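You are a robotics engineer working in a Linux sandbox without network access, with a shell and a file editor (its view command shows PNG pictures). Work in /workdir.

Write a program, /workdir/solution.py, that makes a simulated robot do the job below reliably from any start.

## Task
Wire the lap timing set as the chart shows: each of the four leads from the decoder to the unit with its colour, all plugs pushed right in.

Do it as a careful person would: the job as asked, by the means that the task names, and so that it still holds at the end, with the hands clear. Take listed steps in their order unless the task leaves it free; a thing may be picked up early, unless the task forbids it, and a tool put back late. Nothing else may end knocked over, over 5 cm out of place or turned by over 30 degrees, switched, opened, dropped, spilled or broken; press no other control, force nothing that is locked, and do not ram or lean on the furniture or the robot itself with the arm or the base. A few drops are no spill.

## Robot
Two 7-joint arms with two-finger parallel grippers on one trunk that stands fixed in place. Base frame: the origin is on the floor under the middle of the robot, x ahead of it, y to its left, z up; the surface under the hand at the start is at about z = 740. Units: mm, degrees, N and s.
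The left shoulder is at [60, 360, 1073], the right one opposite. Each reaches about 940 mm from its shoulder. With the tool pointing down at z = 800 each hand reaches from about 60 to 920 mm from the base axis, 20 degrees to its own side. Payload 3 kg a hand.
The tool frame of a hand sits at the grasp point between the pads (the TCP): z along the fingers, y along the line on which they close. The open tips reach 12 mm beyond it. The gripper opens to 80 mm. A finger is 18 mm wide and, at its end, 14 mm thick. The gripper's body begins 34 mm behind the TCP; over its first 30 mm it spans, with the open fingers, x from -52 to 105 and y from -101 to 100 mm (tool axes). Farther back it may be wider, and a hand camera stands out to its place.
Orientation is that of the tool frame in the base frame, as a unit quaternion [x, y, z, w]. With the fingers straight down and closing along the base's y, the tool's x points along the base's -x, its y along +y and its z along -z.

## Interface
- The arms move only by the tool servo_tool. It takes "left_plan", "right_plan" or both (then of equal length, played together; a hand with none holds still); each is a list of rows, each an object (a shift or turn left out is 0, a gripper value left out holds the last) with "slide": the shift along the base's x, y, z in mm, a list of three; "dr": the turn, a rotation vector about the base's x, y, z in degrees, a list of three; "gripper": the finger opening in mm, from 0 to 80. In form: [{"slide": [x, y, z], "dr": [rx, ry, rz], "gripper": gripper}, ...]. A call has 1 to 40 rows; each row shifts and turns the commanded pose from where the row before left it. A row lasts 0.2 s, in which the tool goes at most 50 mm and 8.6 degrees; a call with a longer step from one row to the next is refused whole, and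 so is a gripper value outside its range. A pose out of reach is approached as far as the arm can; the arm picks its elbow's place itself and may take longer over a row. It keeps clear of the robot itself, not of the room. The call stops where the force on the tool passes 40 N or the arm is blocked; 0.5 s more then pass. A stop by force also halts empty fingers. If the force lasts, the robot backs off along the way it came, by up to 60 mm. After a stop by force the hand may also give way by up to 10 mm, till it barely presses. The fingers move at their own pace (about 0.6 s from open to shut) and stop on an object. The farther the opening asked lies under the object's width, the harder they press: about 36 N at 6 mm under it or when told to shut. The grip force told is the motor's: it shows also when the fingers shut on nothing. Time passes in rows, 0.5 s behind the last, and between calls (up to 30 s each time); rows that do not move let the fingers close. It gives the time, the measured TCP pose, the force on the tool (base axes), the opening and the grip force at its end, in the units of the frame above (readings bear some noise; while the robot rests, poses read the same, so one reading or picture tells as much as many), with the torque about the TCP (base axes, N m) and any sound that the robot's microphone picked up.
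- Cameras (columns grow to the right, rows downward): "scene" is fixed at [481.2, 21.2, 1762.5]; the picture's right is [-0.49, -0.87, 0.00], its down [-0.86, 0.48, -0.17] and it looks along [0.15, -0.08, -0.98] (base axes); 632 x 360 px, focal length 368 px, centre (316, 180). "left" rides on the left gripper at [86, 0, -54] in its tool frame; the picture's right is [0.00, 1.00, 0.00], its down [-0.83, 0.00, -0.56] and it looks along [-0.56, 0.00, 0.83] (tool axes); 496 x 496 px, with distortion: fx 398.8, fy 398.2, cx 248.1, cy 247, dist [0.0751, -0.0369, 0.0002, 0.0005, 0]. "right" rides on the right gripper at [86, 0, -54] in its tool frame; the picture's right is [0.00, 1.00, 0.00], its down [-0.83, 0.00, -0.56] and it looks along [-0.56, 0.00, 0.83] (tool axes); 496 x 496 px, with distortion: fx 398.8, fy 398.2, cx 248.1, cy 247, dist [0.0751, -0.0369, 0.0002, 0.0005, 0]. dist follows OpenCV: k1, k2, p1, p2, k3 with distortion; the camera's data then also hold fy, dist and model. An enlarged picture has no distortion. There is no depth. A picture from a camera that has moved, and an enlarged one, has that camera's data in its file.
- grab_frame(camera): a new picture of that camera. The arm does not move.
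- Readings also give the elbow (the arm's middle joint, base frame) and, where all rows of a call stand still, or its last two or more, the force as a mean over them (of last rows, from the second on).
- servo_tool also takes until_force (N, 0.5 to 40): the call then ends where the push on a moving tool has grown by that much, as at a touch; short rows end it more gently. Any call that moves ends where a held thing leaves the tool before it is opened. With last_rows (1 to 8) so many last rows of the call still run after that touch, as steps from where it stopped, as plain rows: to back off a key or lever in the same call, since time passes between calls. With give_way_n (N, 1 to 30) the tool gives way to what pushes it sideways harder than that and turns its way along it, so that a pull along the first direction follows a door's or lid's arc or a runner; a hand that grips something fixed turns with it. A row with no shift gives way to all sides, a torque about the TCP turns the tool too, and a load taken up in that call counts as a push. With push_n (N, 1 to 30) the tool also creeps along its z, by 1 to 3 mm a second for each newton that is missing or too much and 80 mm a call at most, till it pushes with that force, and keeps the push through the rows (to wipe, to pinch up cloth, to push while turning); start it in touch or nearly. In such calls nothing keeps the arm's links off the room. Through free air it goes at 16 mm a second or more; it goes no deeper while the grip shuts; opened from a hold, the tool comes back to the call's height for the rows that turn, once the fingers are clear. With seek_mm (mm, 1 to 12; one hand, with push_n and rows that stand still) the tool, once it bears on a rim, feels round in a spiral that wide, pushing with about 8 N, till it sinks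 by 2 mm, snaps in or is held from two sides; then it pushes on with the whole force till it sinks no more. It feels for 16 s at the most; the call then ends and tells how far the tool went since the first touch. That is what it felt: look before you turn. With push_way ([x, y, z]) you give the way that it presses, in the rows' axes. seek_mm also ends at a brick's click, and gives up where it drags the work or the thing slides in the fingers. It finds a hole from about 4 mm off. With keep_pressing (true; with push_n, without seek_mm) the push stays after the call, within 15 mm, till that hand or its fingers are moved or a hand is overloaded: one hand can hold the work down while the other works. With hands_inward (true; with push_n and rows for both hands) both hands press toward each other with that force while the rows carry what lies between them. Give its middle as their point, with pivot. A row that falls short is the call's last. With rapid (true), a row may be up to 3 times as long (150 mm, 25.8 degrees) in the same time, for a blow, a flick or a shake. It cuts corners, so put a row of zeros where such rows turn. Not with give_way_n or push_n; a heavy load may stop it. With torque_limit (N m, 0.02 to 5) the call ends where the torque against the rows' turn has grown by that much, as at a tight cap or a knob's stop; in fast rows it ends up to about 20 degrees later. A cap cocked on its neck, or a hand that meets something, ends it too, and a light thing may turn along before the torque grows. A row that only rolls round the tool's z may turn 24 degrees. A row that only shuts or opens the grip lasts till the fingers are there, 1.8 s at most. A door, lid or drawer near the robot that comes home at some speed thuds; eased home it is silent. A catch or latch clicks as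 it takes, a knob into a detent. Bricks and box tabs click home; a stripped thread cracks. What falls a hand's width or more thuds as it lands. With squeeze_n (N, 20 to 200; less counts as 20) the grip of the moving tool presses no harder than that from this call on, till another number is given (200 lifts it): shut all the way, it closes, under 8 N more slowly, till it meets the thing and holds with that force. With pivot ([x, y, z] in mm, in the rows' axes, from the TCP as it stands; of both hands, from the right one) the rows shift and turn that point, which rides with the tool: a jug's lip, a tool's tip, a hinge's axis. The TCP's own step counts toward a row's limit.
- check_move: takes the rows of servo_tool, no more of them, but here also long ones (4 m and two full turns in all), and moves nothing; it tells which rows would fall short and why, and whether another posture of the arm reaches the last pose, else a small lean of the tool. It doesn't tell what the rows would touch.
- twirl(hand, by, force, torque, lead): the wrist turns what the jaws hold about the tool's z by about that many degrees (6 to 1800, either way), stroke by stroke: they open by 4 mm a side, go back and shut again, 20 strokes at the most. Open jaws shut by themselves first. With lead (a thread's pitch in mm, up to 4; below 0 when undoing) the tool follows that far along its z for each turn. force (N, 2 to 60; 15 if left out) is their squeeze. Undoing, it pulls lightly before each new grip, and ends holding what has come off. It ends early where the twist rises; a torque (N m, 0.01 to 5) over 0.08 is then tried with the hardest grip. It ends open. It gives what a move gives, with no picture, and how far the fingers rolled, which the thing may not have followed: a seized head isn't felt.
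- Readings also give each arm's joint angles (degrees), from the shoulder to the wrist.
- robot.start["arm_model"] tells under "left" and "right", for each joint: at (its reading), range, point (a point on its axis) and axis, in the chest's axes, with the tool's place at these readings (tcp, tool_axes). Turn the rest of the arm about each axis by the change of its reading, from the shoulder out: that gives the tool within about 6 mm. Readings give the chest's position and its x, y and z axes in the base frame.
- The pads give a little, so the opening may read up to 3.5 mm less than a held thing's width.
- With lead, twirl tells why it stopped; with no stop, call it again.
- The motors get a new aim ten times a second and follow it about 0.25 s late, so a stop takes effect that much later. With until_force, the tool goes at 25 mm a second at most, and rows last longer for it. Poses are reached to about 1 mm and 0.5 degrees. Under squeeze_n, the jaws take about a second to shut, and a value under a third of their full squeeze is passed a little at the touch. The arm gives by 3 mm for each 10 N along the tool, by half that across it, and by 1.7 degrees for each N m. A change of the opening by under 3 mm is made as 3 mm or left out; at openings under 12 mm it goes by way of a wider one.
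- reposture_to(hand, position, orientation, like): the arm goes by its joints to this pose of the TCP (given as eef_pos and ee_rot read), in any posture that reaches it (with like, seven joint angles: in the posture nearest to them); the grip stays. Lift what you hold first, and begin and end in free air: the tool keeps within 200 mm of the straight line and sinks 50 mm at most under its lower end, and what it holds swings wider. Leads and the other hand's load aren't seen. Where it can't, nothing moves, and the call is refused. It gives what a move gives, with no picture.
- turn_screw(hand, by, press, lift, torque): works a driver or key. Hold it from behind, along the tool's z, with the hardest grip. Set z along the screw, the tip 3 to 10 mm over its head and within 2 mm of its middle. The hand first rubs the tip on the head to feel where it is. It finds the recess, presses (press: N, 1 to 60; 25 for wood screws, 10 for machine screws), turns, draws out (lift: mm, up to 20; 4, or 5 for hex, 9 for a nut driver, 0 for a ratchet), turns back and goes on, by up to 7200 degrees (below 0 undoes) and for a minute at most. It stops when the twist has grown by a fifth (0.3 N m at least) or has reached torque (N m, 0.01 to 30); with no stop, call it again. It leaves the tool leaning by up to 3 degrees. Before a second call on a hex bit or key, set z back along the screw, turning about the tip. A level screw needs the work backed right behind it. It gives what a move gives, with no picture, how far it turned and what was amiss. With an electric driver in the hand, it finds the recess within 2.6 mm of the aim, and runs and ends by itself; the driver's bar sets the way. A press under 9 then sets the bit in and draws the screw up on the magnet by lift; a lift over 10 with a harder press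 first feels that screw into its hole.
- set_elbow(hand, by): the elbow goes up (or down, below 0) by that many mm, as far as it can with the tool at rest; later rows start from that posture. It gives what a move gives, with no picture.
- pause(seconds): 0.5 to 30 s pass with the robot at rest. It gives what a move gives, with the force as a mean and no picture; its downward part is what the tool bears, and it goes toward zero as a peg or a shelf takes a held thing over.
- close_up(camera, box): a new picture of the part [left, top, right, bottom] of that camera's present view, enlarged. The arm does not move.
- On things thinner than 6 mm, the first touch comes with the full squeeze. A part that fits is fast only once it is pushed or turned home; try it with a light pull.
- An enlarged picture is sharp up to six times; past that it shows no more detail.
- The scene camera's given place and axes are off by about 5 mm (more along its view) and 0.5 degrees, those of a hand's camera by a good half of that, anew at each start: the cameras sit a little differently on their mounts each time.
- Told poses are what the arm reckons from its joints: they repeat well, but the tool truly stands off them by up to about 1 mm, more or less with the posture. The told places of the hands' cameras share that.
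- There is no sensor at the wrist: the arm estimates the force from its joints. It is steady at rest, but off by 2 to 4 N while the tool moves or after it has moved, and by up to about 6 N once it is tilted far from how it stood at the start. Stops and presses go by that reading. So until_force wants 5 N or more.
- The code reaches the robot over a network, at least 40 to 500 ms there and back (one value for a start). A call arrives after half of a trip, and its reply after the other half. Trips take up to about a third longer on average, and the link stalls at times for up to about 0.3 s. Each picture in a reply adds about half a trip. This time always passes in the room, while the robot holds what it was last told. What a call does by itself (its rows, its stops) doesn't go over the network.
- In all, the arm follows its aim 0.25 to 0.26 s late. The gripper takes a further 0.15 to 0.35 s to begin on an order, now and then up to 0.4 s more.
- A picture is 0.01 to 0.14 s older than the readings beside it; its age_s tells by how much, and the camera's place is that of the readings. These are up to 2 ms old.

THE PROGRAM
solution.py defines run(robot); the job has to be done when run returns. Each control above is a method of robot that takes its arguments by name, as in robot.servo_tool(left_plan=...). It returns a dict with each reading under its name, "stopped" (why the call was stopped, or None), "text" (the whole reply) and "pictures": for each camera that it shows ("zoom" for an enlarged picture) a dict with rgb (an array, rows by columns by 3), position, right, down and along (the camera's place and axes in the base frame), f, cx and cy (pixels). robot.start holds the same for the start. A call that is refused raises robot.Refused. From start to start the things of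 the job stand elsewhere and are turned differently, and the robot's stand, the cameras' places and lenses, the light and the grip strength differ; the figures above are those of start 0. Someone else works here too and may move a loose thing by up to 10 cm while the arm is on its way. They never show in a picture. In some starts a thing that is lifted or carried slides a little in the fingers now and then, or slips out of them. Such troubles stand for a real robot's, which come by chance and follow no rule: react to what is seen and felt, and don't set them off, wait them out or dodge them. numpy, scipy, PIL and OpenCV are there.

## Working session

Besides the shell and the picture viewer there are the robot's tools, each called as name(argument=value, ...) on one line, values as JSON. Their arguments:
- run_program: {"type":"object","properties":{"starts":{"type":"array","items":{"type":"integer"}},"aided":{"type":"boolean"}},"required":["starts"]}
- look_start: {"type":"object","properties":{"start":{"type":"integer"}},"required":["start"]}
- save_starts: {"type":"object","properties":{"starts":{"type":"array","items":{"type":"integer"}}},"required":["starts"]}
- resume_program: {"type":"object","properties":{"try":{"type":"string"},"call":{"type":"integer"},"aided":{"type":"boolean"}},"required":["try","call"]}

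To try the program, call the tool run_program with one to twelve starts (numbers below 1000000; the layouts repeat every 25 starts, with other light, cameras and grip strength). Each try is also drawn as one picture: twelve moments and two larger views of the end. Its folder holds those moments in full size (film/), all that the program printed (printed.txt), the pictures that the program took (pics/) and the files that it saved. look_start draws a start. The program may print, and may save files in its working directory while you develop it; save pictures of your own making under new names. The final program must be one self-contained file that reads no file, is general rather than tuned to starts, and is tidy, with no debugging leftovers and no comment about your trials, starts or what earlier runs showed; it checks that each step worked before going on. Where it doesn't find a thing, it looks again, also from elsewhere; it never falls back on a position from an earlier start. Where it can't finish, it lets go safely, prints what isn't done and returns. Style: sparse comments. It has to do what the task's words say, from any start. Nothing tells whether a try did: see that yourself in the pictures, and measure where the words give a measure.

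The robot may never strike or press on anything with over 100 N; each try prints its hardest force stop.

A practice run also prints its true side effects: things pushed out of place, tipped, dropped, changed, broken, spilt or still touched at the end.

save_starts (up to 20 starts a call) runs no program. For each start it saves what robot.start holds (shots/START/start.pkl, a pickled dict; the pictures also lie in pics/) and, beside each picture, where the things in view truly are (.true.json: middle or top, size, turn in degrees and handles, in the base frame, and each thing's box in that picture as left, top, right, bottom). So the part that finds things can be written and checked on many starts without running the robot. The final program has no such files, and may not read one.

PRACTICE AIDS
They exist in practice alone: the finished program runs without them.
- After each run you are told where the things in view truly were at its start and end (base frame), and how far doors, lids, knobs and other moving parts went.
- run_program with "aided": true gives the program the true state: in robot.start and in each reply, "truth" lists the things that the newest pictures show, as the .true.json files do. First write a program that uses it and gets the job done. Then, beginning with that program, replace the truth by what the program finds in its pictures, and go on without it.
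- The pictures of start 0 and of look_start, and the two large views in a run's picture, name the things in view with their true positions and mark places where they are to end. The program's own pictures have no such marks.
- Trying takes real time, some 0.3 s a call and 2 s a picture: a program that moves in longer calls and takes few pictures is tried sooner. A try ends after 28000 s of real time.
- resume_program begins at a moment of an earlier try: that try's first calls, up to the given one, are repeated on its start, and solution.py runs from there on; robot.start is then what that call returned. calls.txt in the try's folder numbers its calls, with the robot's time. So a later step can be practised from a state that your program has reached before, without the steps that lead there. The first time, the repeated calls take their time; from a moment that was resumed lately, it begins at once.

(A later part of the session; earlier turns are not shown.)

```bash
cd /workdir && cat src/f_plan.py
```

```text
# ---------------------------------------------------------------- planning

GRASP_GAP = 27.0
TOW_LENGTH = 185.0


@dataclass(eq=False)
class Lead:
    """A lead as last seen: its sockets and its loose plugs, each from left to right."""
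    colour: str
    sockets: list
    plugs: list
    cord: np.ndarray = None
    under: set = field(default_factory=set)

    def empty_sockets(self):
        return [s for s in self.sockets if not s.filled]

    def far_end(self, plug):
        """Where the lead's other plug is."""
        ends = [p.middle for p in self.plugs if p is not plug]
        ends += [s.point - BODY[0] * s.inward for s in self.sockets if s.filled]
        return ends[0] if ends else plug.middle - 0.5 * CORD * heading(plug.yaw)

    def would_cover(self, points):
        """Whether plugs at these places would lie under this lead once it is wired."""
        left, right = (s.point for s in self.sockets)
        span, off = norm(left - right), np.asarray(points) - (left + right) / 2
        return (off[..., 0] / (258 - 0.31 * span)) ** 4 + (off[..., 1] / (span / 2 + 45)) ** 4 < 1


@dataclass
class Grasp:
    """The hand's pose on a plug; back is how far the TCP stands behind the plug's front face."""
    hand: Hand
    position: np.ndarray
    yaw: float
    tilt: float
    back: float
    cost: float


@dataclass
class Tow:
    """Taking a lead by its cord at point, and laying it down with that point at end."""
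    colour: str
    hand: Hand
    point: np.ndarray
    yaw: float
    axis: float
    end: np.ndarray
    end_axis: float
    leg: float


class Scene:
    """The leads and sockets at one moment, and what can be done with them."""

    def __init__(self, hands, sockets, leads, bench):
        self.hands, self.sockets, self.leads, self.map = hands, sockets, leads, bench
        self.centre = np.mean([s.point for s in sockets if s.on_decoder], axis=0)

    def boxes(self, without=None):
        """What the hand must keep clear of."""
        housings = [(self.centre, *DECODER)] + [(s.point, *UNITS[s.colour]) for s in self.sockets if not s.on_decoder]
        yaw = self.sockets[0].yaw
        boxes = [(level(p + 60 * heading(yaw), TABLE), [60, half, high], yaw) for p, half, high in housings]
        boxes += [(level(s.point - 17 * s.inward, TABLE), [17, BODY[1], SOCKET_Z + BODY[2]], yaw)
                  for s in self.sockets if s.filled and s is not without]
        return boxes + [(p.middle, BODY, p.yaw) for lead in self.leads.values() for p in lead.plugs
                        if p is not without]

    def grasp(self, plug, socket, hands=None, seen=None):
        """The best grasp that can also put the plug home, or None. seen is a closer look at the plug."""
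        boxes, seen = self.boxes(without=plug), seen or plug
        tall = not socket.on_decoder and UNITS[socket.colour][1] > DECODER[1]
        tilt, back = (30.0, 24.0) if tall else (24.0, 20.0)
        home = socket.point - back * socket.inward + 9 * UP
        found = []
        for hand, offset in itertools.product(hands or self.hands, (0, 10, -10, 20, -20)):
            yaw = seen.yaw + offset
            rotation = hand_pose(yaw, tilt)
            position = level(seen.middle + (BODY[0] - back) * heading(seen.yaw), TABLE + 16)
            strain = max(hand.strain(position, rotation), hand.strain(home, hand_pose(socket.yaw, tilt)))
            if strain <= 1 and -95 < -hand.sign * yaw < 150:
                room = clearance(boxes, position, rotation, GRASP_GAP + abs(offset) / 4)
                if room > (2.5 if seen is plug else 1.0):
                    cost = strain + abs(offset) / 20 + max(0, 9 - room) / 6
                    found.append(Grasp(hand, position, yaw, tilt, back, cost))
        return min(found, key=lambda g: g.cost, default=None)

    def first_move(self, lead):
        """The plug and socket to join next, such that the lead's legs don't cross."""
        if len(lead.plugs) == 1:
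            return lead.plugs[0], min(lead.empty_sockets(), key=lambda s: norm(s.point - lead.plugs[0].middle))

        def cost(k):
            plug, other, socket = lead.plugs[k], lead.plugs[1 - k], lead.sockets[k]
            crossing = max(0, 35 - (socket.point[1] - other.middle[1]) * (1 - 2 * k))
            return abs(socket.point[1] - plug.middle[1]) + 10 * crossing

        k = min((0, 1), key=cost)
        return lead.plugs[k], lead.sockets[k]

    def ready(self, lead):
        """Whether both plugs can be taken, the second even after the first has swung it round."""
        if len(lead.plugs) < 2:
            return True
        plug, socket = self.first_move(lead)
        other = lead.plugs[lead.plugs[0] is plug]
        swung = abs(socket.point[1] - plug.middle[1]) > 70
        if swung and other.middle[0] > self.centre[0] - 120 or norm(socket.point - other.middle) > CORD + 75:
            return False
        return bool(self.grasp(plug, socket) and (swung or self.grasp(other, lead.sockets[lead.plugs[0] is plug])))

    def blockers(self, lead):
        """The loose leads that lie on this one or would end up under it, the uppermost first."""
        loose = {c: other for c, other in self.leads.items() if other is not lead and len(other.plugs) == 2}
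        found = {c for c, other in loose.items()
                 if c in lead.under or any(lead.would_cover(p.middle) for p in other.plugs)}
        for _ in range(2):
            found |= {c for blocker in found for c in loose[blocker].under if c in loose}
        return sorted((loose[c] for c in sorted(found)), key=lambda other: len(other.under))

    def tow(self, lead, aside):
        """How to lay a loose lead on a free spot: aside from the other leads' sockets, or ready for its own."""
        cord, rest = lead.cord, others(lead.colour)
        along = np.arange(len(cord)) * CORD_STEP
        legs = np.minimum(along, along[-1] - along)
        tangents = np.gradient(gaussian_filter1d(cord, 1.5, axis=0, mode='nearest'), axis=0)
        score = legs + 12 * np.minimum(self.map.room(cord, rest), 18) - 99 * (self.map.room(cord, [lead.colour]) > 0)
        ends, axes, costs = self.spots(lead, aside)
        boxes = self.boxes()
        for i in np.argsort(-score)[:40]:
            axis = bearing((cord[0] + cord[-1]) / 2 - cord[i])
            found = []
            for hand, flip in itertools.product(self.hands, (0, 180)):
                yaw = wrap(bearing(tangents[i]) + flip)
                position, rotation = level(cord[i], TABLE + 13), hand_pose(yaw, 0)
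                strain = max(hand.strain(position + z * UP, rotation) for z in (0, 100))
                if strain > 1 or not -60 < -hand.sign * yaw < 165 or clearance(boxes, position, rotation, 20) < 3:
                    continue
                shifts = ends - cord[i]
                total = costs + 0.05 * norm(shifts) + 0.3 * np.maximum(shifts[:, 0] + 0.7 * np.abs(shifts[:, 1]), 0)
                for k in np.argsort(total)[:600]:
                    end_yaw = yaw + wrap(axes[k] - axis)
                    end_strain = hand.strain(ends[k] + 50 * UP, hand_pose(end_yaw, 0))
                    if end_strain <= 1 and -60 < -hand.sign * end_yaw < 165:
                        tow = Tow(lead.colour, hand, cord[i], yaw, axis, ends[k], axes[k], legs[i])
                        found.append((total[k] + 20 * max(strain, end_strain), tow))
                        break
            if found:
                return min(found, key=lambda f: f[0])[1]
        return None

    def spots(self, lead, aside):
        """Places and directions for a towed lead's bend, with how bad each is."""
        depth, side, axes = np.mgrid[-454:-310:16, -500:441:15, -30:31:15].reshape(3, -1)
        ends = level(self.centre, TABLE + 3) + np.c_[depth, side, 0 * depth]
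        ahead, left = (np.array([heading(a + turn) for a in axes]) for turn in (0, 90))
        outline = np.array([(0, 0, 18)] + [(s, k * 36, 22 + 16 * (s > 150)) for s in range(25, 216, 19) for k in (1, -1)])
        points = ends[:, None] + outline[:, :1] * ahead[:, None] + outline[:, 1:2] * left[:, None]
        crowding = np.maximum(outline[:, 2] - self.map.room(points, others(lead.colour)), 0)
        plugs = ends[:, None] + (TOW_LENGTH + 12) * ahead[:, None] + np.array([[45], [-45]]) * left[:, None]
        costs = 8 * crowding.max(1) + 0.5 * crowding.sum(1) + 0.5 * np.abs(axes)
        for other in self.leads.values():
            if other is not lead and other.empty_sockets():
                costs += (400 if aside else 0) * other.would_cover(plugs).any(1)
        middle = plugs.mean(1)
        costs += 0.4 * np.abs(middle[:, 1] - np.mean([s.point[1] for s in lead.sockets]))
        return ends, axes, costs + 0.3 * np.abs(middle[:, 0] - self.centre[0] + 150)

    def resting_place(self, plug, socket, anchor, least):
        """A free spot near the plug where it could be grasped; anchor is the lead's other end."""
        shifts = np.mgrid[-150:31:10, -100:101:10, 0:1].reshape(3, -1).T
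        shifts = shifts[norm(shifts) >= least]
        rest, goals = others(plug.colour), level(plug.middle, TABLE + BODY[2]) + shifts
        way = goals[:, None] - np.linspace(0, 1, 8)[:, None] * shifts[:, None]
        cost = (norm(shifts) + 6 * np.maximum(36 - self.map.room(goals, rest), 0)
                + 2 * np.maximum(12 - self.map.room(way, rest), 0).sum(1)
                + 9 * np.maximum(norm(goals - anchor) - CORD, 0) + 9 * np.maximum(55 - norm(goals - anchor), 0))
        for goal in goals[np.argsort(cost)]:
            grasp = self.grasp(plug, socket, seen=Plug(plug.colour, goal + [15, 0, 0], plug.yaw, 0, 0))
            if grasp and grasp.cost < 0.9:
                return goal
        return goals[cost.argmin()]


def read_scene(hands, sockets, views):
    """Notes which sockets are filled, and finds the loose plugs and the cords."""
    centre = np.mean([s.point for s in sockets if s.on_decoder], axis=0)
    low, high = (250, centre[1] - 600), (centre[0] - 3, centre[1] + 560)
    bench, grid = Map(views, low, high), bench_grid(low, high, TABLE + 10)
    sides = [v.shows(grid) & ((grid[..., 1] - centre[1]) * hand.sign > -45) for v, hand in zip(views, hands)]

    def nearest_view(point):
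        return min(views, key=lambda v: abs(v.position[1] - point[1]))

    def on_map(point):
        view = nearest_view(point)
        return view.meet(view.project(point), UP * (TABLE + 3))

    leads = {}
    for colour in HUES:
        pair = [s for s in sockets if s.colour == colour]
        for socket in pair:
            socket.filled = socket.filled and socket.shows_plug(nearest_view(socket.point))
            socket.home &= socket.filled
        found = [(plug.misfit + 0.05 * (view is not nearest_view(plug.middle)), plug)
                 for view, side in zip(views, sides) for plug in find_plugs(view, colour, grid, side)]
        plugs = []
        for _, plug in sorted(found, key=lambda f: f[0]):
            if plug.middle[0] < centre[0] - 12 and all(norm(plug.middle - p.middle) > 13 for p in plugs):
                plugs.append(plug)
        plugs = plugs[:sum(not s.filled for s in pair)]
        ends = [p.boot() for p in plugs] + [on_map(s.point - 45 * s.inward) for s in pair if s.filled]
        lead = leads[colour] = Lead(colour, pair, plugs)
        if len(ends) == 2:
            lead.cord = bench.trace(colour, *ends)
        if len(plugs) == 2:
            bend = lead.cord[len(lead.cord) // 2]
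            if np.cross(plugs[0].middle - bend, plugs[1].middle - bend)[2] > 0:
                plugs.reverse()
    hidden = {c: bench.hidden_by(c, lead.cord) for c, lead in leads.items() if lead.cord is not None}
    for colour, covers in hidden.items():
        leads[colour].under = {c for c, mm in covers.items() if mm >= 2 and mm > hidden.get(c, {}).get(colour, 0)}
    return Scene(hands, sockets, leads, bench)
```

```bash
cd /workdir && cat src/g_job.py; cat build.sh; cat dbg.py src/dbg.py 2>/dev/null
```

```text
# ---------------------------------------------------------------- the job

HOVER_Z, CARRY_Z = TABLE + 140, TABLE + 105
MAX_STEPS = 45


class Job:
    def __init__(self, robot):
        self.robot = robot
        self.hands = [Hand(robot, side) for side in SIDES]
        self.sockets, self.scene = [], None
        self.centre = np.array([760.0, 0.0, TABLE + SOCKET_Z])
        self.tries = Counter()
        self.heard = ''

    # Moving

    def play(self, plans, **options):
        """Plays each hand's rows. A stop that wasn't asked for is a mishap."""
        count = max(map(len, plans.values()))
        self.heard = ''
        for first in range(0, count, 40):
            parts = {f'{hand.side}_plan': (rows + [{}] * count)[:count][first:first + 40]
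                     for hand, rows in plans.items()}
            try:
                reply = self.robot.servo_tool(**parts, **options)
            except self.robot.Refused as refusal:
                raise Mishap(f'a move was refused: {refusal}') from None
            for hand in self.hands:
                hand.read(reply)
            self.heard += ' '.join(line for line in reply['text'].splitlines() if line.startswith('heard'))
            log_reply(self, plans, reply)  #dbg
            if 'pop' in self.heard:
                for socket in self.sockets:
                    socket.home = False
            if reply['stopped'] or 'out of reach' in reply['text']:
                if options:
                    return True
                raise Mishap(reply['stopped'] or 'a pose was out of reach')
        return False

    def move(self, hand, path, grip=None, **options):
        return self.play({hand: hand.rows(path, grip)}, **options)

    def shift(self, hand, by, speed=SLOW, grip=None, **options):
        return self.move(hand, [(hand.position + by, hand.rotation, speed)], grip, **options)

    def settle(self, hand, position, rotation, within=0.6):
        for _ in range(2):
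            if norm(hand.position - position) > within:
                self.move(hand, [(position, rotation, SLOW)])

    def way_up(self, hand):
        """The path that takes a low hand clear of the bench and the units."""
        if hand.position[2] > CARRY_Z:
            return []
        away = np.array([np.clip(self.centre[0] - 150 - hand.position[0], -15, 50), 0, 0])
        return [(hand.position + 0.3 * away + 25 * UP, hand.rotation, 100), (level(hand.position + away, HOVER_Z), hand.rotation, FAST)]

    def reach(self, hand, position, rotation, grip):
        """Brings one hand over the bench, and the other out of its way."""
        other = self.hands[hand is self.hands[0]]
        aside = (np.array([500, self.centre[1] + 390 * other.sign, TABLE + 380]), hand_pose(0, -10), FAST)
        away, rows = other.rows(self.way_up(other) + [aside]), hand.rows(self.way_up(hand) + [(position, rotation, FAST)], grip)
        wait = 3 if (position[1] - self.centre[1]) * hand.sign < 0 else 0
        self.play({hand: [{}] * wait + rows, other: away})
        self.settle(hand, position, rotation, 6)

    def spread(self, x, y, apart, height, tilt):
        """Puts the open hands side by side over the bench."""
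        goals = {hand: np.array([x, y + apart * hand.sign, TABLE + height]) for hand in self.hands}
        plans = {hand: hand.rows(self.way_up(hand) + [(goal, hand_pose(0, tilt), FAST)]) for hand, goal in goals.items()}
        longest = max(map(len, plans.values()))
        for hand, rows in plans.items():
            rows[min(5, len(rows) - 1)]['gripper'] = 80.0
            rows[:0] = [{}] * (longest - len(rows))
        self.play(plans)

    # Looking

    def find_sockets(self):
        """Calibrates the hand cameras, and places each socket over its label."""
        labels = []
        for y, tilt in ((0, 10), (60, 5), (-100, 5), (0, 0)):
            self.spread(560, y, 170, 220, tilt)
            for hand in self.hands:
                picture = hand.picture()
                if not labels or hand.tcp_in_camera is TCP_IN_CAMERA:
                    hand.gains = white_gains(picture)
                    hand.tcp_in_camera, hand.roll = fit_mount([self.robot.start['pictures'][hand.side], picture], hand.gap)
                labels.append(find_labels(hand.view(picture)))
            self.sockets = sockets_from(labels)
            if self.sockets:
                self.centre = np.mean([s.point for s in self.sockets if s.on_decoder], axis=0)
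                log('sockets', [(s.colour, s.point, s.on_decoder) for s in self.sockets], self.sockets[0].yaw, [h.tcp_in_camera for h in self.hands])  #dbg
                return
        raise Mishap('the eight sockets were not found')

    def survey(self):
        """Looks the bench over, from elsewhere too where a plug is missing."""
        for x, apart, height, tilt in ((500, 190, 410, -22), (570, 150, 330, -22), (480, 330, 420, -22)):
            self.spread(x, self.centre[1], apart, height, tilt)
            self.scene = read_scene(self.hands, self.sockets, [hand.look() for hand in self.hands])
            log_scene(self)  #dbg
            if all(len(lead.plugs) == len(lead.empty_sockets()) for lead in self.scene.leads.values()):
                return

    # Towing a lead

    def tow(self, tow):
        hand, rotation = tow.hand, hand_pose(tow.yaw, 0)
        log('== tow', tow)  #dbg
        self.reach(hand, level(tow.point, TABLE + 110), rotation, 18)
        point = find_cord(hand.look(), tow.colour, tow.point, tow.yaw)
        if point is None:
            raise Mishap(f'the {tow.colour} cord has moved')
        grasp = level(point, TABLE + 13)
        self.move(hand, [(grasp + 30 * UP, rotation, BRISK), (grasp + 7 * UP, rotation, SLOW)])
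        self.move(hand, [(grasp, rotation, CREEP)], until_force=6)
        self.move(hand, [], grip=0)
        if not 1 < hand.gap < 5.5:
            raise Mishap(f'the {tow.colour} cord was missed')

        def pose(foot, axis, share):
            """The hand's pose with the lead raised about its plugs by that share of the whole lift."""
            slope = np.radians(share * steepest)
            place = foot + length * ((1 - np.cos(slope)) * heading(axis) + np.sin(slope) * UP) + share * extra * UP
            return place, turned(axis, -0.8 * share * steepest) * turned(tow.axis).inv() * rotation, BRISK

        shift, length = tow.end - point, tow.leg + 30
        dragged = shift[0] + 0.7 * abs(shift[1]) < 15
        steepest, extra = (45, 0) if dragged else (80, 35)
        end = level(tow.end, grasp[2] + 4)
        self.move(hand, [pose(grasp, tow.axis, s) for s in (0.5, 1)] + [pose(end + 15 * heading(tow.end_axis), tow.end_axis, 1)])
        if hand.gap < 1:
            raise Mishap(f'the {tow.colour} cord slipped out')
        self.move(hand, [pose(end + 15 * s * heading(tow.end_axis), tow.end_axis, s) for s in (0.75, 0.5, 0.25, 0)])
        self.move(hand, [], grip=20)

    # Sliding a plug along the bench

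    def nudge(self, plug, socket):
        """Draws a plug that can't be grasped to a better spot, under the closed fingertips."""
        lead = self.scene.leads[plug.colour]
        goal = self.scene.resting_place(plug, socket, lead.far_end(plug), 30)
        boxes = self.scene.boxes(without=plug)
        poses = [(hand, hand_pose(yaw, tilt)) for hand in self.hands for yaw in (0, 30, -30) for tilt in (0, 20)]

        def tips(middle, rotation):
            return level(middle, TABLE + 2 * BODY[2]) - rotation.apply([0, 0, 12])

        def cost(hand, rotation):
            places = [tips(middle, rotation) for middle in (plug.middle, goal)]
            return max(hand.strain(p, rotation) + max(0, 8 - clearance(boxes, p, rotation, 0)) / 4 for p in places)

        hand, rotation = min(poses, key=lambda pose: cost(*pose))
        log('== nudge', plug, goal, hand.side, cost(hand, rotation))  #dbg
        seen, _ = self.look_at(hand, plug, 0, 0)
        start = tips(seen.middle, rotation)
        self.move(hand, [(level(start, CARRY_Z), rotation, FAST), (start + 12 * UP, rotation, SLOW)])
        if not self.move(hand, [(start - 5 * UP, rotation, 10)], until_force=5):
            raise Mishap(f'the {plug.colour} plug was not felt')
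        self.shift(hand, level(goal - seen.middle, 0), 50)

    # Plugging in

    def look_at(self, hand, plug, yaw, grip):
        """A close look at a loose plug: its pose, and a map of what lies around it."""
        self.reach(hand, level(plug.middle, HOVER_Z), hand_pose(yaw, -8), grip)
        view = hand.look()
        grid = bench_grid(plug.middle - 40, plug.middle + 40, TABLE + 10)
        found = find_plugs(view, plug.colour, grid, grid[..., 0] < self.centre[0] - 3, (0.0, 90.0))
        seen = min(found, key=lambda p: norm(p.middle - plug.middle), default=None)
        log('seen', seen)  #dbg
        if seen is None or norm(seen.middle - plug.middle) > 15:
            raise Mishap(f'the {plug.colour} plug has moved')
        return seen, Map([view], plug.middle - 60, plug.middle + 60)

    def pick(self, plug, socket, grasp):
        """Takes the plug. Gives the grasp, and the plug's middle and rotation in the tool frame."""
        hand = grasp.hand
        seen, around = self.look_at(hand, plug, grasp.yaw, GRASP_GAP)
        grasp = self.scene.grasp(plug, socket, [hand], seen)
        if grasp is None:
            raise Mishap(f'there is no room to take the {plug.colour} plug')
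        rotation, position = hand_pose(grasp.yaw, grasp.tilt), grasp.position
        pads = position + turned(grasp.yaw).apply(np.mgrid[-4:13:4, -22:23:4, 0:1].reshape(3, -1).T)
        if around.room(pads, others(plug.colour)).min() < 3:
            position = position + 3.5 * UP
        log('grasp', grasp, position)  #dbg
        self.move(hand, [(level(position, CARRY_Z), rotation, FAST), (position + 40 * UP, rotation, BRISK),
                         (position + 16 * UP, rotation, SLOW)], GRASP_GAP + abs(wrap(grasp.yaw - seen.yaw)) / 4)
        self.move(hand, [(position, rotation, 25)], until_force=6)
        if hand.position[2] > TABLE + 23:
            raise Mishap(f'something is in the way of the {plug.colour} plug')
        self.move(hand, [], grip=0)
        width = 2 * (BODY[2] if seen.roll % 180 else BODY[1])
        if abs(hand.gap - width + 0.7) > 1.2:
            self.move(hand, [], grip=GRASP_GAP)
            raise Mishap(f'the {plug.colour} plug did not sit square in the fingers')
        middle = hand.rotation.inv().apply(seen.middle - hand.position) * [1, 0, 1]
        return Held(plug.colour, middle, hand.rotation.inv() * turned(grasp.yaw, 0, seen.roll), hand.gap, grasp.tilt)

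    def seat(self, plug, socket, grasp):
        hand, lead = grasp.hand, self.scene.leads[plug.colour]
        log('== seat', plug, socket, socket.point, hand.side)  #dbg
        held = self.pick(plug, socket, grasp)
        rotation = hand_pose(socket.yaw, held.tilt)
        before = socket.point - 16 * socket.inward - rotation.apply(held.tip())
        look = before - 11.5 * UP
        slack = lead.far_end(plug) - hand.position
        lifted = level(hand.position + slack / norm(slack) * np.clip(norm(slack) - 0.8 * CORD, 0, 40), CARRY_Z)
        self.move(hand, [(hand.position + 12 * UP, hand.rotation, SLOW), (lifted, hand.rotation, BRISK),
                         (level(before - 15 * socket.inward, CARRY_Z), rotation, BRISK),
                         (before + 10 * UP, rotation, BRISK), (look, rotation, SLOW)])
        if abs(hand.gap - held.gap) > 2:
            raise Mishap(f'the {plug.colour} plug slipped out')
        try:
            self.insert(hand, held, socket, rotation)
        except Mishap:
            if abs(hand.gap - held.gap) < 2:
                self.put_down(hand, plug, socket)
            raise

    def insert(self, hand, held, socket, rotation):
        view = hand.look_between_fingers()
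        mouth, clear = fit_socket(view, socket)
        moved, misfit = refit_held(view, held, hand)
        log('held', moved, misfit, 'socket', mouth - socket.point, clear, 'pose', hand.position.tolist(), hand.rotation.as_quat().tolist())  #dbg
        if clear < 0.5:
            mouth = socket.point
        touch = mouth - rotation.apply(held.tip())
        self.move(hand, [(touch - 6 * socket.inward, rotation, SLOW)])
        self.settle(hand, touch - 6 * socket.inward, rotation)
        rest = hand.force @ socket.inward
        log('touch at', touch, 'home', touch[0] + TIP[held.colour])  #dbg
        for k in range(20):
            stopped = self.shift(hand, (4 if k == 0 else 1.5) * socket.inward, until_force=38)
            if self.clicked() or stopped or rest - hand.force @ socket.inward > 26 or (hand.position - touch) @ socket.inward > TIP[held.colour] + 5:
                break
        if not self.clicked():
            self.shift(hand, -socket.inward * (rest - hand.force @ socket.inward) * 0.35)
            self.play({hand: [{}] * 3}, push_n=30, seek_mm=5, push_way=socket.inward.tolist())
        socket.home = self.clicked()
        depth = (hand.position - touch) @ socket.inward
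        log('depth', depth, 'home', socket.home)  #dbg
        if not socket.home and depth < 0.6 * TIP[held.colour]:
            raise Mishap(f'the plug did not enter the {socket}')
        socket.filled = True
        self.let_go(hand, socket, rest)

    def clicked(self):
        return 'snap' in self.heard or 'click' in self.heard

    def let_go(self, hand, socket, rest):
        push = max(0.0, rest - hand.force @ socket.inward - 3)
        self.shift(hand, -0.3 * push * socket.inward, grip=25)
        self.move(hand, [], grip=25)

    def put_down(self, hand, plug, socket):
        """Lays the held plug on a free spot in front of its socket."""
        lead = self.scene.leads[plug.colour]
        here = Plug(plug.colour, socket.point - 90 * socket.inward, socket.yaw, 0, 0)
        goal = self.scene.resting_place(here, socket, lead.far_end(plug), 0)
        log('put down', goal)  #dbg
        rotation = hand_pose(socket.yaw, 22)
        self.move(hand, [(hand.position - 25 * socket.inward, hand.rotation, SLOW),
                         (level(goal, TABLE + 65), rotation, SLOW), (level(goal, TABLE + 30), rotation, SLOW)])
        self.move(hand, [(level(goal, TABLE + 17), rotation, CREEP)], until_force=6)
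        self.move(hand, [], grip=GRASP_GAP)

    def press_home(self, socket):
        """Takes a plug that sits in its socket by the boot, and pushes on its back."""
        rotation = hand_pose(socket.yaw, 24)
        behind = socket.point - (2 * BODY[0] + 21) * socket.inward + 7 * UP
        hand = min(self.hands, key=lambda h: h.strain(behind, rotation) - h.sign * socket.point[1] / 1000)
        log('== press', socket, hand.side)  #dbg
        self.reach(hand, level(behind, CARRY_Z + 5), rotation, 24)
        self.move(hand, [(behind + 15 * UP, rotation, BRISK)])
        self.move(hand, [(behind, rotation, SLOW)])
        self.move(hand, [], grip=0)
        if not 2 < hand.gap < 10:
            raise Mishap(f'there is no plug to press at the {socket}')
        rest, snapped = hand.force @ socket.inward, False
        for _ in range(14):
            stopped = self.shift(hand, 2 * socket.inward, until_force=38)
            if self.clicked() or stopped or rest - hand.force @ socket.inward > 31:
                break
        socket.home = self.clicked() or (hand.position - behind) @ socket.inward > 4
        self.let_go(hand, socket, rest)

    # Deciding

    def allowed(self, task, limit):
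        self.tries[task] += 1
        return self.tries[task] <= limit

    def step(self):
        """Does the next thing that the scene calls for. False if nothing is left that can be done."""
        scene = self.scene
        for socket in self.sockets:
            if socket.filled and not socket.home and self.allowed(('press', id(socket)), 4):
                self.press_home(socket)
                return True
        todo = [lead for lead in scene.leads.values() if lead.plugs and lead.empty_sockets()]
        if not todo:
            return False
        lead = min(todo, key=lambda c: (len(c.plugs), len(scene.blockers(c)) + (not scene.ready(c)),
                                        -norm(c.sockets[0].point - c.sockets[1].point)))
        moves = [(blocker, True) for blocker in scene.blockers(lead) if len(lead.plugs) == 2 or blocker.colour in lead.under]
        if not scene.ready(lead):
            moves.append((lead, False))
        log('next', lead.colour, [(m.colour, a) for m, a in moves])  #dbg
        for loose, aside in moves:
            tow = scene.tow(loose, aside) if self.allowed(('tow', loose.colour), 4) else None
            if tow:
                self.tow(tow)
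                return True
        plug, socket = scene.first_move(lead)
        grasp = scene.grasp(plug, socket)
        if grasp:
            self.seat(plug, socket, grasp)
        else:
            self.nudge(plug, socket)
        return True

    def release(self):
        for hand in self.hands:
            if hand.gap < 20:
                self.move(hand, [], grip=25)

    def run(self):
        self.find_sockets()
        for _ in range(MAX_STEPS):
            try:
                self.release()
                self.survey()
                if not self.step():
                    return
            except Mishap as mishap:
                log('!! MISHAP', mishap)  #dbg
                print(f'Trying again: {mishap}.')


def run(robot):
    job = Job(robot)
    try:
        job.run()
        job.release()
    except Mishap as mishap:
        print(f'Stopped: {mishap}.')
    left = [str(socket) for socket in job.sockets if not (socket.filled and socket.home)]
    if left or not job.sockets:
        print('Not done:', ', '.join(left) or 'no lead is wired')
    else:
        print('All four leads are wired and pushed home.')
#!/bin/bash
# build.sh [final]
cd /workdir
if [ "$1" = final ]; then cat src/[a-y]_*.py | grep -v '#dbg' > solution.py; else cat src/[a-y]_*.py dbg.py $1 > solution.py; fi
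python -c "import ast;ast.parse(open('solution.py').read())" && wc -l solution.py
import time as _time
np.set_printoptions(precision=1, suppress=True, linewidth=250)
_log = open('log.txt', 'w'); _n = [0]
def log(*a):
    print(*a, file=_log, flush=True)
def log_reply(job, plans, r):
    h = next(iter(plans))
    ex = [l[:150] for l in r['text'].split('\n') if not l.startswith(('left_', 'right_', 'chest', 'time', 'left joints', 'right joints', 'stops so'))]
    log('  t%.1f' % r['time'], h.side[0], h.position, 'F', h.force, 'g', h.gap, r[h.side + '_gripper_force'], 'j', [round(j) for j in r[h.side + '_joint angles']], 'ely', round(r['left_elbow'][1]), ex or '')
def log_scene(job):
    sc = job.scene; m = sc.map
    BGR = {'red': (0, 0, 220), 'yellow': (0, 190, 230), 'green': (0, 170, 0), 'blue': (220, 80, 0)}
    log('scene %d' % _n[0], ' | '.join('%s %s %s len %s under %s' % (c[0], ''.join('H' if s.home else 'f' if s.filled else '-' for s in l.sockets), [(*np.round(p.middle[:2]).astype(int).tolist(), int(p.yaw), round(float(p.misfit), 2)) for p in l.plugs], None if l.cord is None else len(l.cord) * 4 - 4, ''.join(u[0] for u in l.under)) for c, l in sc.leads.items()))
    im = np.full(m.grid.shape, 255, np.uint8)
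    for c, l in sc.leads.items():
        im[m.shown[c]] = BGR[c]
    for c, l in sc.leads.items():
        if l.cord is not None: im[m.cells(l.cord[::2])] = 0
    im = np.ascontiguousarray(im[::-1, ::-1])[:, 60:-60].copy()
    cv2.putText(im, str(_n[0]), (3, 14), 0, 0.5, (0, 0, 0), 1); cv2.rectangle(im, (0, 0), im.shape[1::-1], (0, 0, 0), 1)
    cv2.imwrite('map%02d.png' % _n[0], im); _n[0] += 1
```

```bash
cd /workdir && ls runs/011_start3 runs/011_start3/pics | head -60; grep -E '==|!!|scene|next|held|depth|heard|out of reach|seen' runs/011_start15/log.txt | cut -c1-330
```

```text
runs/011_start3:
calls.txt
film
film.png
log.txt
map00.png
map01.png
map02.png
map03.png
map04.png
map05.png
map06.png
map07.png
map08.png
map09.png
map10.png
map11.png
map12.png
map13.png
map14.png
map15.png
map16.png
map17.png
map18.png
map19.png
map20.png
map21.png
map22.png
map23.png
map24.png
map25.png
map26.png
map27.png
map28.png
map29.png
map30.png
map31.png
map32.png
map33.png
map34.png
map35.png
map36.png
map37.png
map38.png
map39.png
map40.png
map41.png
map42.png
map43.png
map44.png
pics
printed.txt
solution.py

runs/011_start3/pics:
000_left.json
000_left.png
000_right.json
000_right.png
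000_scene.json
scene 0 r -- [(696, -48, -12, 0.04), (678, -116, -13, 0.04)] len 376 under  | y -- [(621, 275, -7, 0.06), (611, 206, -8, 0.07)] len 376 under  | g -- [(675, -248, 34, 0.05), (715, -305, 34, 0.05)] len 372 under  | b -- [(665, 78, -30, 0.04), (630, 17, -30, 0.04)] len 372 under 
next green [('red', True)]
== tow Tow(colour='red', hand=<<run_path>.Hand object at 0x7fdb8eb9ec10>, point=array([500.1, -34.1, 743. ]), yaw=np.float64(70.35827761871843), axis=np.float64(-14.501732144909928), end=array([342.1, -26. , 743. ]), end_axis=np.int64(0), leg=np.float64(188.0))
scene 1 r -- [(528, -2, -14, 0.04), (521, -94, -2, 0.03)] len 372 under  | y -- [(621, 275, -8, 0.06), (611, 206, -8, 0.07)] len 376 under  | g -- [(674, -248, 34, 0.05), (715, -305, 34, 0.04)] len 372 under  | b -- [(665, 78, -30, 0.04), (630, 17, -30, 0.04)] len 372 under 
next green []
== seat Plug(colour='green', middle=array([ 715.2, -304.8,  746.5]), yaw=np.float64(34.139224834293714), roll=0.0, misfit=np.float64(0.044573498913097025)) green socket of the unit [ 764.3 -275.2  780. ] right
seen Plug(colour='green', middle=array([ 716.7, -304.3,  746.5]), yaw=np.float64(35.38771807420841), roll=0.0, misfit=np.float64(0.02089619159867123))
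held [ 0.3  0.  -0.2 -0.1] 0.07623051931189138 socket [-0.   0.1 -0.3] 0.9925178 pose [719.7, -275.1, 777.9] [-0.001000123522883085, 0.9781208053796572, 0.00200024704576617, 0.2080256927596817]
  t43.9 r [ 744.6 -275.1  788.8] F [-9.   0.1  4. ] g 15.5 26.3 j [16, 44, -8, 109, 12, 4, 0] ely 364 ['heard: snap']
depth 8.8243425706235 home True
scene 2 r -- [(528, -2, -14, 0.04), (521, -94, -2, 0.03)] len 376 under  | y -- [(621, 275, -7, 0.06), (610, 206, -9, 0.07)] len 376 under  | g -H [(676, -244, -3, 0.03)] len 380 under  | b -- [(665, 78, -30, 0.04), (630, 17, -30, 0.04)] len 372 under 
next green []
== seat Plug(colour='green', middle=array([ 675.9, -243.5,  746.5]), yaw=np.float64(-3.164571668259441), roll=0.0, misfit=np.float64(0.03393653359710236)) green socket of the decoder [764.1 -26.1 780. ] right
seen Plug(colour='green', middle=array([ 676.9, -243.2,  746.5]), yaw=np.float64(-3.0103487962780946), roll=0.0, misfit=np.float64(0.024177240907667378))
held [ 2.7  0.  -0.8 -0.3] 0.07910407807699354 socket [-0.   0.8 -0.2] 0.99622643 pose [719.0, -26.0, 778.3] [0.0010001250234423838, 0.9781222729266514, 0.0010001250234423838, 0.20802600487601583]
  t72.3 r [742.9 -24.9 789.1] F [-7.7  0.   2.5] g 15.2 25.9 j [46, 56, -22, 89, 13, 18, 24] ely 364 ['heard: snap']
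depth 8.023273924315838 home True
scene 3 r -- [(528, -2, -14, 0.04), (521, -94, -2, 0.03)] len 376 under  | y -- [(621, 275, -7, 0.06), (611, 206, -8, 0.07)] len 372 under  | g HH [] len 400 under  | b -- [(665, 78, -30, 0.04), (630, 17, -30, 0.04)] len 372 under 
next blue [('blue', False)]
== tow Tow(colour='blue', hand=<<run_path>.Hand object at 0x7fdb8e4fcc20>, point=array([481.7, 138.9, 743. ]), yaw=np.float64(-123.64792134646444), axis=np.float64(-28.643867625234368), end=array([422.1,  79. , 743. ]), end_axis=np.int64(0), leg=np.float64(184.0))
scene 4 r -- [(528, -2, -14, 0.04), (521, -94, -2, 0.04)] len 376 under  | y -- [(621, 275, -8, 0.06), (611, 206, -8, 0.07)] len 376 under  | g HH [] len 400 under  | b -- [(608, 94, -10, 0.04), (602, 21, -6, 0.05)] len 376 under 
next blue []
== seat Plug(colour='blue', middle=array([602. ,  21.1, 746.5]), yaw=np.float64(-6.508337688867414), roll=0.0, misfit=np.float64(0.04948959238941727)) blue socket of the unit [ 764.2 -170.8  780. ] right
seen Plug(colour='blue', middle=array([602.7,  22.9, 746.5]), yaw=np.float64(-4.943274040304345), roll=0.0, misfit=np.float64(0.03183647415258522))
held [-7.6  0.5  2.4 13.2] 0.23313705542804314 socket [-0.   1.  -0.3] 0.9701158 pose [711.3, -171.1, 779.1] [0.001999758043914144, 0.9658831352105314, -0.000999879021957072, 0.2589686666868816]
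  t123.6 r [ 738.9 -169.6  789.8] F [-8.5  0.5  4.7] g 15.2 25.7 j [32, 47, -16, 108, 5, -2, 19] ely 379 ['heard: snap']
depth 11.6796910448766 home True
scene 5 r -- [(554, -26, -8, 0.12), (521, -94, -2, 0.03)] len 376 under  | y -- [(621, 275, -8, 0.07), (611, 206, -8, 0.07)] len 372 under  | g HH [] len 400 under b | b -H [(614, 89, 49, 0.04)] len 380 under 
next blue []
== seat Plug(colour='blue', middle=array([613.7,  89.5, 746.5]), yaw=np.float64(49.47868116900992), roll=0.0, misfit=np.float64(0.03676934025234609)) blue socket of the decoder [764.1 -66.2 780. ] right
seen Plug(colour='blue', middle=array([615. ,  90.9, 746.5]), yaw=np.float64(51.745822046427605), roll=0.0, misfit=np.float64(0.027242707432006682))
held [-1.   0.   0.4 -0.9] 0.11791429785175662 socket [-0.   1.  -0.2] 0.99633235 pose [714.9, -66.1, 778.4] [0.001000123522883085, 0.9781208053796572, -0.00200024704576617, 0.2080256927596817]
  t157.1 r [744.  -64.9 789.5] F [-10.   -2.    2.5] g 15.2 26.2 j [47, 54, -24, 93, 21, 16, 16] ely 376 ['heard: snap']
depth 13.159318342542035 home True
scene 6 r -- [(568, -26, -4, 0.04), (521, -94, -2, 0.03)] len 372 under  | y -- [(621, 275, -7, 0.06), (611, 206, -8, 0.06)] len 372 under  | g HH [] len 400 under b | b HH [] len 396 under 
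next yellow []
== seat Plug(colour='yellow', middle=array([610.7, 206. , 746.5]), yaw=np.float64(-8.997589915656818), roll=0.0, misfit=np.float64(0.06405337287085024)) yellow socket of the decoder [764.   54.3 780. ] left
seen Plug(colour='yellow', middle=array([611.2, 207.6, 746.5]), yaw=np.float64(-8.653321143520543), roll=0.0, misfit=np.float64(0.06487477563857162))
held [ 1.5 -0.  -0.2 -0.1] 0.07684456581788855 socket [-0.   0.6 -0.3] 0.9977679 pose [714.7, 54.5, 778.1] [0.0, 0.9783243683010521, -0.0020006633298590023, 0.20706865464040672]
  t186.6 l [743.8  54.6 789.8] F [-10.    1.8   1.1] g 15.2 26.1 j [39, 52, -16, 93, 3, 16, 29] ely 189 ['heard: snap']
depth 13.82173890092037 home True
scene 7 r -- [(568, -27, -5, 0.04), (521, -95, -2, 0.04)] len 372 under  | y -H [(629, 271, 60, 0.08)] len 388 under  | g HH [] len 400 under b | b HH [] len 396 under 
next yellow []
== seat Plug(colour='yellow', middle=array([628.9, 271.1, 746.5]), yaw=np.float64(60.53877908931187), roll=0.0, misfit=np.float64(0.07721186882990701)) yellow socket of the unit [763.9 149.  780. ] left
seen Plug(colour='yellow', middle=array([630.4, 272.4, 746.5]), yaw=np.float64(61.831398256604245), roll=0.0, misfit=np.float64(0.05450775406301783))
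held [-0.5 -0.1  0.3 -0.6] 0.09624944604878957 socket [-0.   0.8 -0.4] 0.999732 pose [710.2, 149.0, 777.9] [-0.002998851659679418, 0.9656302344167725, 0.0009996172198931392, 0.25990047717221626]
  t215.7 l [738.9 149.8 790.1] F [-7.9 -1.1 -0.8] g 15.2 25.9 j [28, 47, -13, 105, -20, 0, 41] ely 243 ['heard: snap']
depth 13.124007358087159 home True
scene 8 r -- [(567, -26, -4, 0.04), (521, -94, -2, 0.03)] len 372 under  | y HH [] len 396 under  | g HH [] len 400 under b | b HH [] len 400 under 
next red []
== seat Plug(colour='red', middle=array([567.1, -26.4, 746.5]), yaw=np.float64(-4.9645843351561325), roll=0.0, misfit=np.float64(0.0383861516832024)) red socket of the unit [763.9 248.6 780. ] left
seen Plug(colour='red', middle=array([568.3, -26. , 746.5]), yaw=np.float64(-6.811802214973682), roll=0.0, misfit=np.float64(0.034067316600051724))
held [1.1 0.  0.2 1.5] 0.10341373818809511 socket [-0.   1.4 -0.1] 0.9955195 pose [718.2, 248.7, 777.8] [-0.0019994122591810047, 0.9777125947395112, 0.0, 0.20993828721400548]
  t246.3 l [744.4 249.5 789.2] F [-8.8  2.4 -1.6] g 15.2 26.1 j [9, 44, -2, 107, -22, 6, 30] ely 319 ['heard: snap']
depth 10.76207410471251 home True
scene 9 r H- [(568, 9, -80, 0.04)] len 388 under  | y HH [] len 396 under  | g HH [] len 400 under b | b HH [] len 400 under 
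next red []
== seat Plug(colour='red', middle=array([568.1,   9. , 746.5]), yaw=np.float64(-80.66135452898027), roll=0.0, misfit=np.float64(0.03931916448994648)) red socket of the decoder [764.1  14.  780. ] left
seen Plug(colour='red', middle=array([568.8,  10.1, 746.5]), yaw=np.float64(-81.82833339246292), roll=0.0, misfit=np.float64(0.027206071954055635))
held [ 1.6 -0.  -0.  -0.3] 0.06467316357720859 socket [-0.   0.8 -0.2] 0.99843085 pose [719.3, 13.8, 777.6] [0.001999827022443514, 0.9779154139748785, 0.001999827022443514, 0.20898192384534722]
  t275.7 l [745.1  14.8 788.9] F [-8.2 -0.2 -0.1] g 15.5 26.1 j [42, 56, -18, 87, 4, 19, 32] ely 172 ['heard: snap']
depth 10.418261074927953 home True
scene 10 r HH [] len 400 under  | y HH [] len 396 under r | g HH [] len 400 under b | b HH [] len 400 under 
```

```bash
cd /workdir && grep -E '==|!!|scene|next|depth|out of reach' runs/011_start3/log.txt | cut -c1-300 | head -90
```

```text
scene 0 r -- [(668, -99, 17, 0.03), (689, -159, 12, 0.04)] len 372 under g | y -- [(562, 205, -2, 0.07), (559, 135, -2, 0.06)] len 372 under  | g -- [(684, -214, 0, 0.03), (674, -281, -6, 0.03)] len 372 under  | b -- [(628, 82, 3, 0.04), (635, 13, 3, 0.05)] len 372 under 
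next green [('red', True)]
== tow Tow(colour='red', hand=<<run_path>.Hand object at 0x7f70bd99ac10>, point=array([ 493.2, -185.2,  743. ]), yaw=np.float64(107.36761954476162), axis=np.float64(16.945286696497217), end=array([324.9, -84.7, 743. ]), end_axis=np.int64(0), leg=np.float64(184.0))
scene 1 r -- [(498, -62, -14, 0.04), (506, -153, -6, 0.04)] len 376 under  | y -- [(562, 205, -2, 0.07), (560, 135, -2, 0.06)] len 372 under  | g -- [(685, -214, 0, 0.03), (674, -281, -4, 0.04)] len 372 under  | b -- [(628, 83, 3, 0.04), (635, 13, 3, 0.05)] len 372 under 
next green []
== seat Plug(colour='green', middle=array([ 674.1, -281.2,  746.5]), yaw=np.float64(-4.56577509305248), roll=0.0, misfit=np.float64(0.036957791165479176)) green socket of the unit [ 763.8 -273.8  780. ] right
depth 8.571583702580869 home True
scene 2 r -- [(497, -63, -14, 0.04), (506, -153, -6, 0.05)] len 372 under  | y -- [(562, 205, -2, 0.08), (559, 135, -2, 0.06)] len 372 under  | g -H [(685, -214, 0, 0.04)] len 384 under  | b -- [(628, 82, 3, 0.04), (634, 13, 2, 0.05)] len 372 under 
next green []
== seat Plug(colour='green', middle=array([ 684.8, -214.1,  746.5]), yaw=np.float64(-0.7340496770662241), roll=0.0, misfit=np.float64(0.0353647210155999)) green socket of the decoder [762.9 -24.6 780. ] right
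depth 9.211761912143139 home True
scene 3 r -- [(498, -62, -14, 0.04), (506, -153, -6, 0.04)] len 372 under  | y -- [(562, 205, -2, 0.08), (559, 135, -2, 0.07)] len 376 under  | g HH [] len 400 under  | b -- [(629, 82, 3, 0.03), (635, 12, 2, 0.05)] len 372 under 
next blue []
== seat Plug(colour='blue', middle=array([634.7,  12.4, 746.5]), yaw=np.float64(2.9359037840160056), roll=0.0, misfit=np.float64(0.04616175455606061)) blue socket of the unit [ 763.4 -169.1  780. ] right
depth 11.656208620920632 home True
scene 4 r -- [(498, -62, -14, 0.04), (506, -153, -6, 0.05)] len 376 under  | y -- [(562, 205, -2, 0.08), (559, 135, -2, 0.07)] len 376 under  | g HH [] len 400 under b | b -H [(636, 76, 63, 0.04)] len 384 under 
next blue []
== seat Plug(colour='blue', middle=array([635.6,  76.3, 746.5]), yaw=np.float64(63.50422631427807), roll=0.0, misfit=np.float64(0.04169080037686175)) blue socket of the decoder [763.1 -64.2 780. ] right
depth 12.747556726288765 home True
scene 5 r -- [(497, -62, -14, 0.04), (506, -153, -6, 0.04)] len 372 under  | y -- [(562, 205, -2, 0.08), (559, 135, -2, 0.06)] len 376 under  | g HH [] len 400 under b | b HH [] len 400 under 
next yellow []
== seat Plug(colour='yellow', middle=array([559.3, 135.1, 746.5]), yaw=np.float64(-2.700271143914051), roll=0.0, misfit=np.float64(0.061131829585455814)) yellow socket of the decoder [762.7  54.7 780. ] left
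depth 13.628645550602675 home True
scene 6 r -- [(497, -62, -14, 0.04), (506, -153, -6, 0.05)] len 372 under  | y -H [(573, 212, 70, 0.07)] len 384 under  | g HH [] len 400 under b | b HH [] len 400 under 
next yellow []
== seat Plug(colour='yellow', middle=array([572.7, 211.8, 746.5]), yaw=np.float64(70.7364915254199), roll=0.0, misfit=np.float64(0.06857688900904323)) yellow socket of the unit [762.3 149.5 780. ] left
depth 14.333124772780105 home True
scene 7 r -- [(497, -62, -14, 0.03), (506, -152, -6, 0.04)] len 376 under  | y HH [] len 400 under  | g HH [] len 400 under b | b HH [] len 400 under 
next red [('red', False)]
== tow Tow(colour='red', hand=<<run_path>.Hand object at 0x7f70bd99ac10>, point=array([316. , -88.7, 743. ]), yaw=np.float64(93.55129158097776), axis=np.float64(-4.968399362776131), end=array([308.9,  35.3, 743. ]), end_axis=np.int64(30), leg=np.float64(188.0))
  t283.5 r [ 483.3   47.8 1005.4] F [-2.1  1.2 -2.5] g 2.8 29.4 j [34, 69, 3, 25, 26, 145, -66] ely 374 ['right hand out of reach, approached as far as the arm can: row 18 (row 18: the arm is stretched; short by 25.0 mm and 4.0 degrees)']
!! MISHAP a pose was out of reach
scene 8 r -- [(468, -126, 76, 0.05), (543, -165, 21, 0.04)] len 360 under  | y HH [] len 400 under  | g HH [] len 400 under b | b HH [] len 400 under 
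next red [('red', False)]
== tow Tow(colour='red', hand=<<run_path>.Hand object at 0x7f70bd99ac10>, point=array([ 383.1, -225.6,  743. ]), yaw=np.float64(42.983061786081265), axis=np.float64(30.541507854672904), end=array([308.9,  35.3, 743. ]), end_axis=np.int64(30), leg=np.float64(148.0))
  t304.8 r [463.1  54.  966.5] F [-1.3  1.1 -2.7] g 2.5 30.0 j [42, 71, -7, 26, 21, 146, 4] ely 373 ['right hand out of reach, approached as far as the arm can: row 18 (row 18: the arm is stretched; short by 9.0 mm and 0.0 degrees)']
!! MISHAP a pose was out of reach
scene 9 r -- [(425, 31, 31, 0.07), (440, 12, 26, 0.09)] len 324 under  | y HH [] len 396 under  | g HH [] len 400 under b | b HH [] len 400 under 
next red [('red', False)]
== tow Tow(colour='red', hand=<<run_path>.Hand object at 0x7f70bd99ac10>, point=array([279. , -73.4, 743. ]), yaw=np.float64(20.93995747443742), axis=np.float64(31.961576708146964), end=array([308.9,  35.3, 743. ]), end_axis=np.int64(30), leg=np.float64(160.0))
!! MISHAP the red cord has moved
scene 10 r -- [(425, 30, 31, 0.07), (440, 12, 26, 0.09)] len 320 under  | y HH [] len 396 under  | g HH [] len 400 under b | b HH [] len 400 under 
next red [('red', False)]
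== nudge Plug(colour='red', middle=array([439.9,  11.6, 746.5]), yaw=np.float64(26.857705903512), roll=0.0, misfit=np.float64(0.08921024705568491)) [449.9 -18.4 746.5] left 0.5817718774786239
scene 11 r -- [(424, 31, 32, 0.07), (440, 11, 26, 0.09)] len 324 under  | y HH [] len 396 under  | g HH [] len 400 under b | b HH [] len 400 under 
next red [('red', False)]
== nudge Plug(colour='red', middle=array([440.3,  10.9, 746.5]), yaw=np.float64(26.692031554909704), roll=0.0, misfit=np.float64(0.09262853265968324)) [450.3 -19.1 746.5] left 0.4017922395677043
scene 12 r -- [(425, 31, 33, 0.07), (441, 10, 26, 0.09)] len 320 under  | y HH [] len 396 under  | g HH [] len 400 under b | b HH [] len 400 under 
next red [('red', False)]
== nudge Plug(colour='red', middle=array([441. ,   9.8, 746.5]), yaw=np.float64(26.38424238548052), roll=0.0, misfit=np.float64(0.08590159159954501)) [471.   -0.2 746.5] left 0.30391157261732415
scene 13 r -- [(424, 30, 33, 0.07), (440, 9, 26, 0.09)] len 320 under  | y HH [] len 400 under  | g HH [] len 400 under b | b HH [] len 400 under 
next red [('red', False)]
== nudge Plug(colour='red', middle=array([440.5,   8.7, 746.5]), yaw=np.float64(26.879975629835087), roll=0.0, misfit=np.float64(0.08619273310347289)) [470.5  -1.3 746.5] left 0.3091512900539513
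scene 14 r -- [(425, 30, 33, 0.07), (443, 9, 25, 0.09)] len 328 under  | y HH [] len 396 under  | g HH [] len 400 under b | b HH [] len 400 under 
next red [('red', False)]
== nudge Plug(colour='red', middle=array([442.8,   8.9, 746.5]), yaw=np.float64(25.644164781125653), roll=0.0, misfit=np.float64(0.09062685216564871)) [472.8  -1.1 746.5] left 0.3017693095426506
scene 15 r -- [(425, 31, 33, 0.07), (444, 9, 25, 0.09)] len 324 under  | y HH [] len 396 under  | g HH [] len 400 under b | b HH [] len 400 under 
next red [('red', False)]
== nudge Plug(colour='red', middle=array([444.1,   8.5, 746.5]), yaw=np.float64(25.52613687608539), roll=0.0, misfit=np.float64(0.08777092588372751)) [444.1 -21.5 746.5] right 0.3521192349538381
scene 16 r -- [(425, 31, 33, 0.07), (444, 7, 25, 0.08)] len 328 under  | y HH [] len 396 under  | g HH [] len 400 under b | b HH [] len 400 under 
next red [('red', False)]
== nudge Plug(colour='red', middle=array([443.8,   7.2, 746.5]), yaw=np.float64(25.187689485310358), roll=0.0, misfit=np.float64(0.0806043444977027)) [443.8 -22.8 746.5] right 0.3489214265747108
scene 17 r -- [(425, 31, 33, 0.07), (444, 7, 24, 0.09)] len 320 under  | y HH [] len 396 under  | g HH [] len 400 under b | b HH [] len 400 under 
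next red [('red', False)]
== nudge Plug(colour='red', middle=array([443.7,   6.6, 746.5]), yaw=np.float64(24.95590587488408), roll=0.0, misfit=np.float64(0.08947744780560093)) [443.7 -23.4 746.5] right 0.3470801492000831
scene 18 r -- [(425, 30, 33, 0.07), (444, 6, 24, 0.08)] len 328 under  | y HH [] len 396 under  | g HH [] len 400 under b | b HH [] len 400 under 
next red [('red', False)]
== nudge Plug(colour='red', middle=array([443.7,   5.9, 746.5]), yaw=np.float64(24.669752196876544), roll=0.0, misfit=np.float64(0.08335733915287509)) [443.7 -24.1 746.5] right 0.34480895889236907
scene 19 r -- [(427, 25, 55, 0.04), (445, -1, 23, 0.04)] len 364 under  | y HH [] len 396 under  | g HH [] len 400 under b | b HH [] len 400 under 
next red [('red', False)]
== nudge Plug(colour='red', middle=array([426.7,  24.5, 746.5]), yaw=np.float64(55.43222959608863), roll=0.0, misfit=np.float64(0.03967690679595815)) [426.7  54.5 746.5] left 0.2988394349256558
scene 20 r -- [(427, 36, 58, 0.04), (447, 1, 19, 0.04)] len 364 under  | y HH [] len 396 under  | g HH [] len 400 under b | b HH [] len 400 under 
next red []
== seat Plug(colour='red', middle=array([446.9,   0.5, 746.5]), yaw=np.float64(19.452178634028485), roll=0.0, misfit=np.float64(0.039837603698859914)) red socket of the decoder [762.8  15.3 780. ] left
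!! MISHAP something is in the way of the red plug
scene 21 r -- [(428, 36, 58, 0.04), (448, 0, 18, 0.04)] len 364 under  | y HH [] len 396 under  | g HH [] len 400 under b | b HH [] len 400 under 
next red []
== seat Plug(colour='red', middle=array([447.6,   0.2, 746.5]), yaw=np.float64(18.469578712744777), roll=0.0, misfit=np.float64(0.04225803706230014)) red socket of the decoder [762.8  15.3 780. ] left
!! MISHAP something is in the way of the red plug
scene 22 r -- [(427, 37, 58, 0.04), (447, 0, 18, 0.04)] len 360 under  | y HH [] len 400 under  | g HH [] len 400 under b | b HH [] len 400 under 
next red []
== seat Plug(colour='red', middle=array([446.7,  -0. , 746.5]), yaw=np.float64(18.178854727065072), roll=0.0, misfit=np.float64(0.042393513050189666)) red socket of the decoder [762.8  15.3 780. ] left
depth 11.50716523052806 home True
scene 23 r -H [(486, 53, 163, 0.03)] len 308 under  | y HH [] len 396 under  | g HH [] len 400 under b | b HH [] len 400 under 
next red []
== nudge Plug(colour='red', middle=array([486. ,  52.5, 746.5]), yaw=np.float64(163.12278198056248), roll=0.0, misfit=np.float64(0.026703364967466642)) [456.   52.5 746.5] left 0.1139571426725982
scene 24 r -H [(486, 53, 163, 0.03)] len 308 under  | y HH [] len 396 under  | g HH [] len 400 under b | b HH [] len 400 under 
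next red []
== nudge Plug(colour='red', middle=array([485.8,  52.6, 746.5]), yaw=np.float64(163.19209208006873), roll=0.0, misfit=np.float64(0.02544862585268038)) [455.8  52.6 746.5] left 0.1139760490255054
scene 25 r -H [(486, 52, 162, 0.03)] len 308 under  | y HH [] len 396 under  | g HH [] len 400 under b | b HH [] len 400 under 
```

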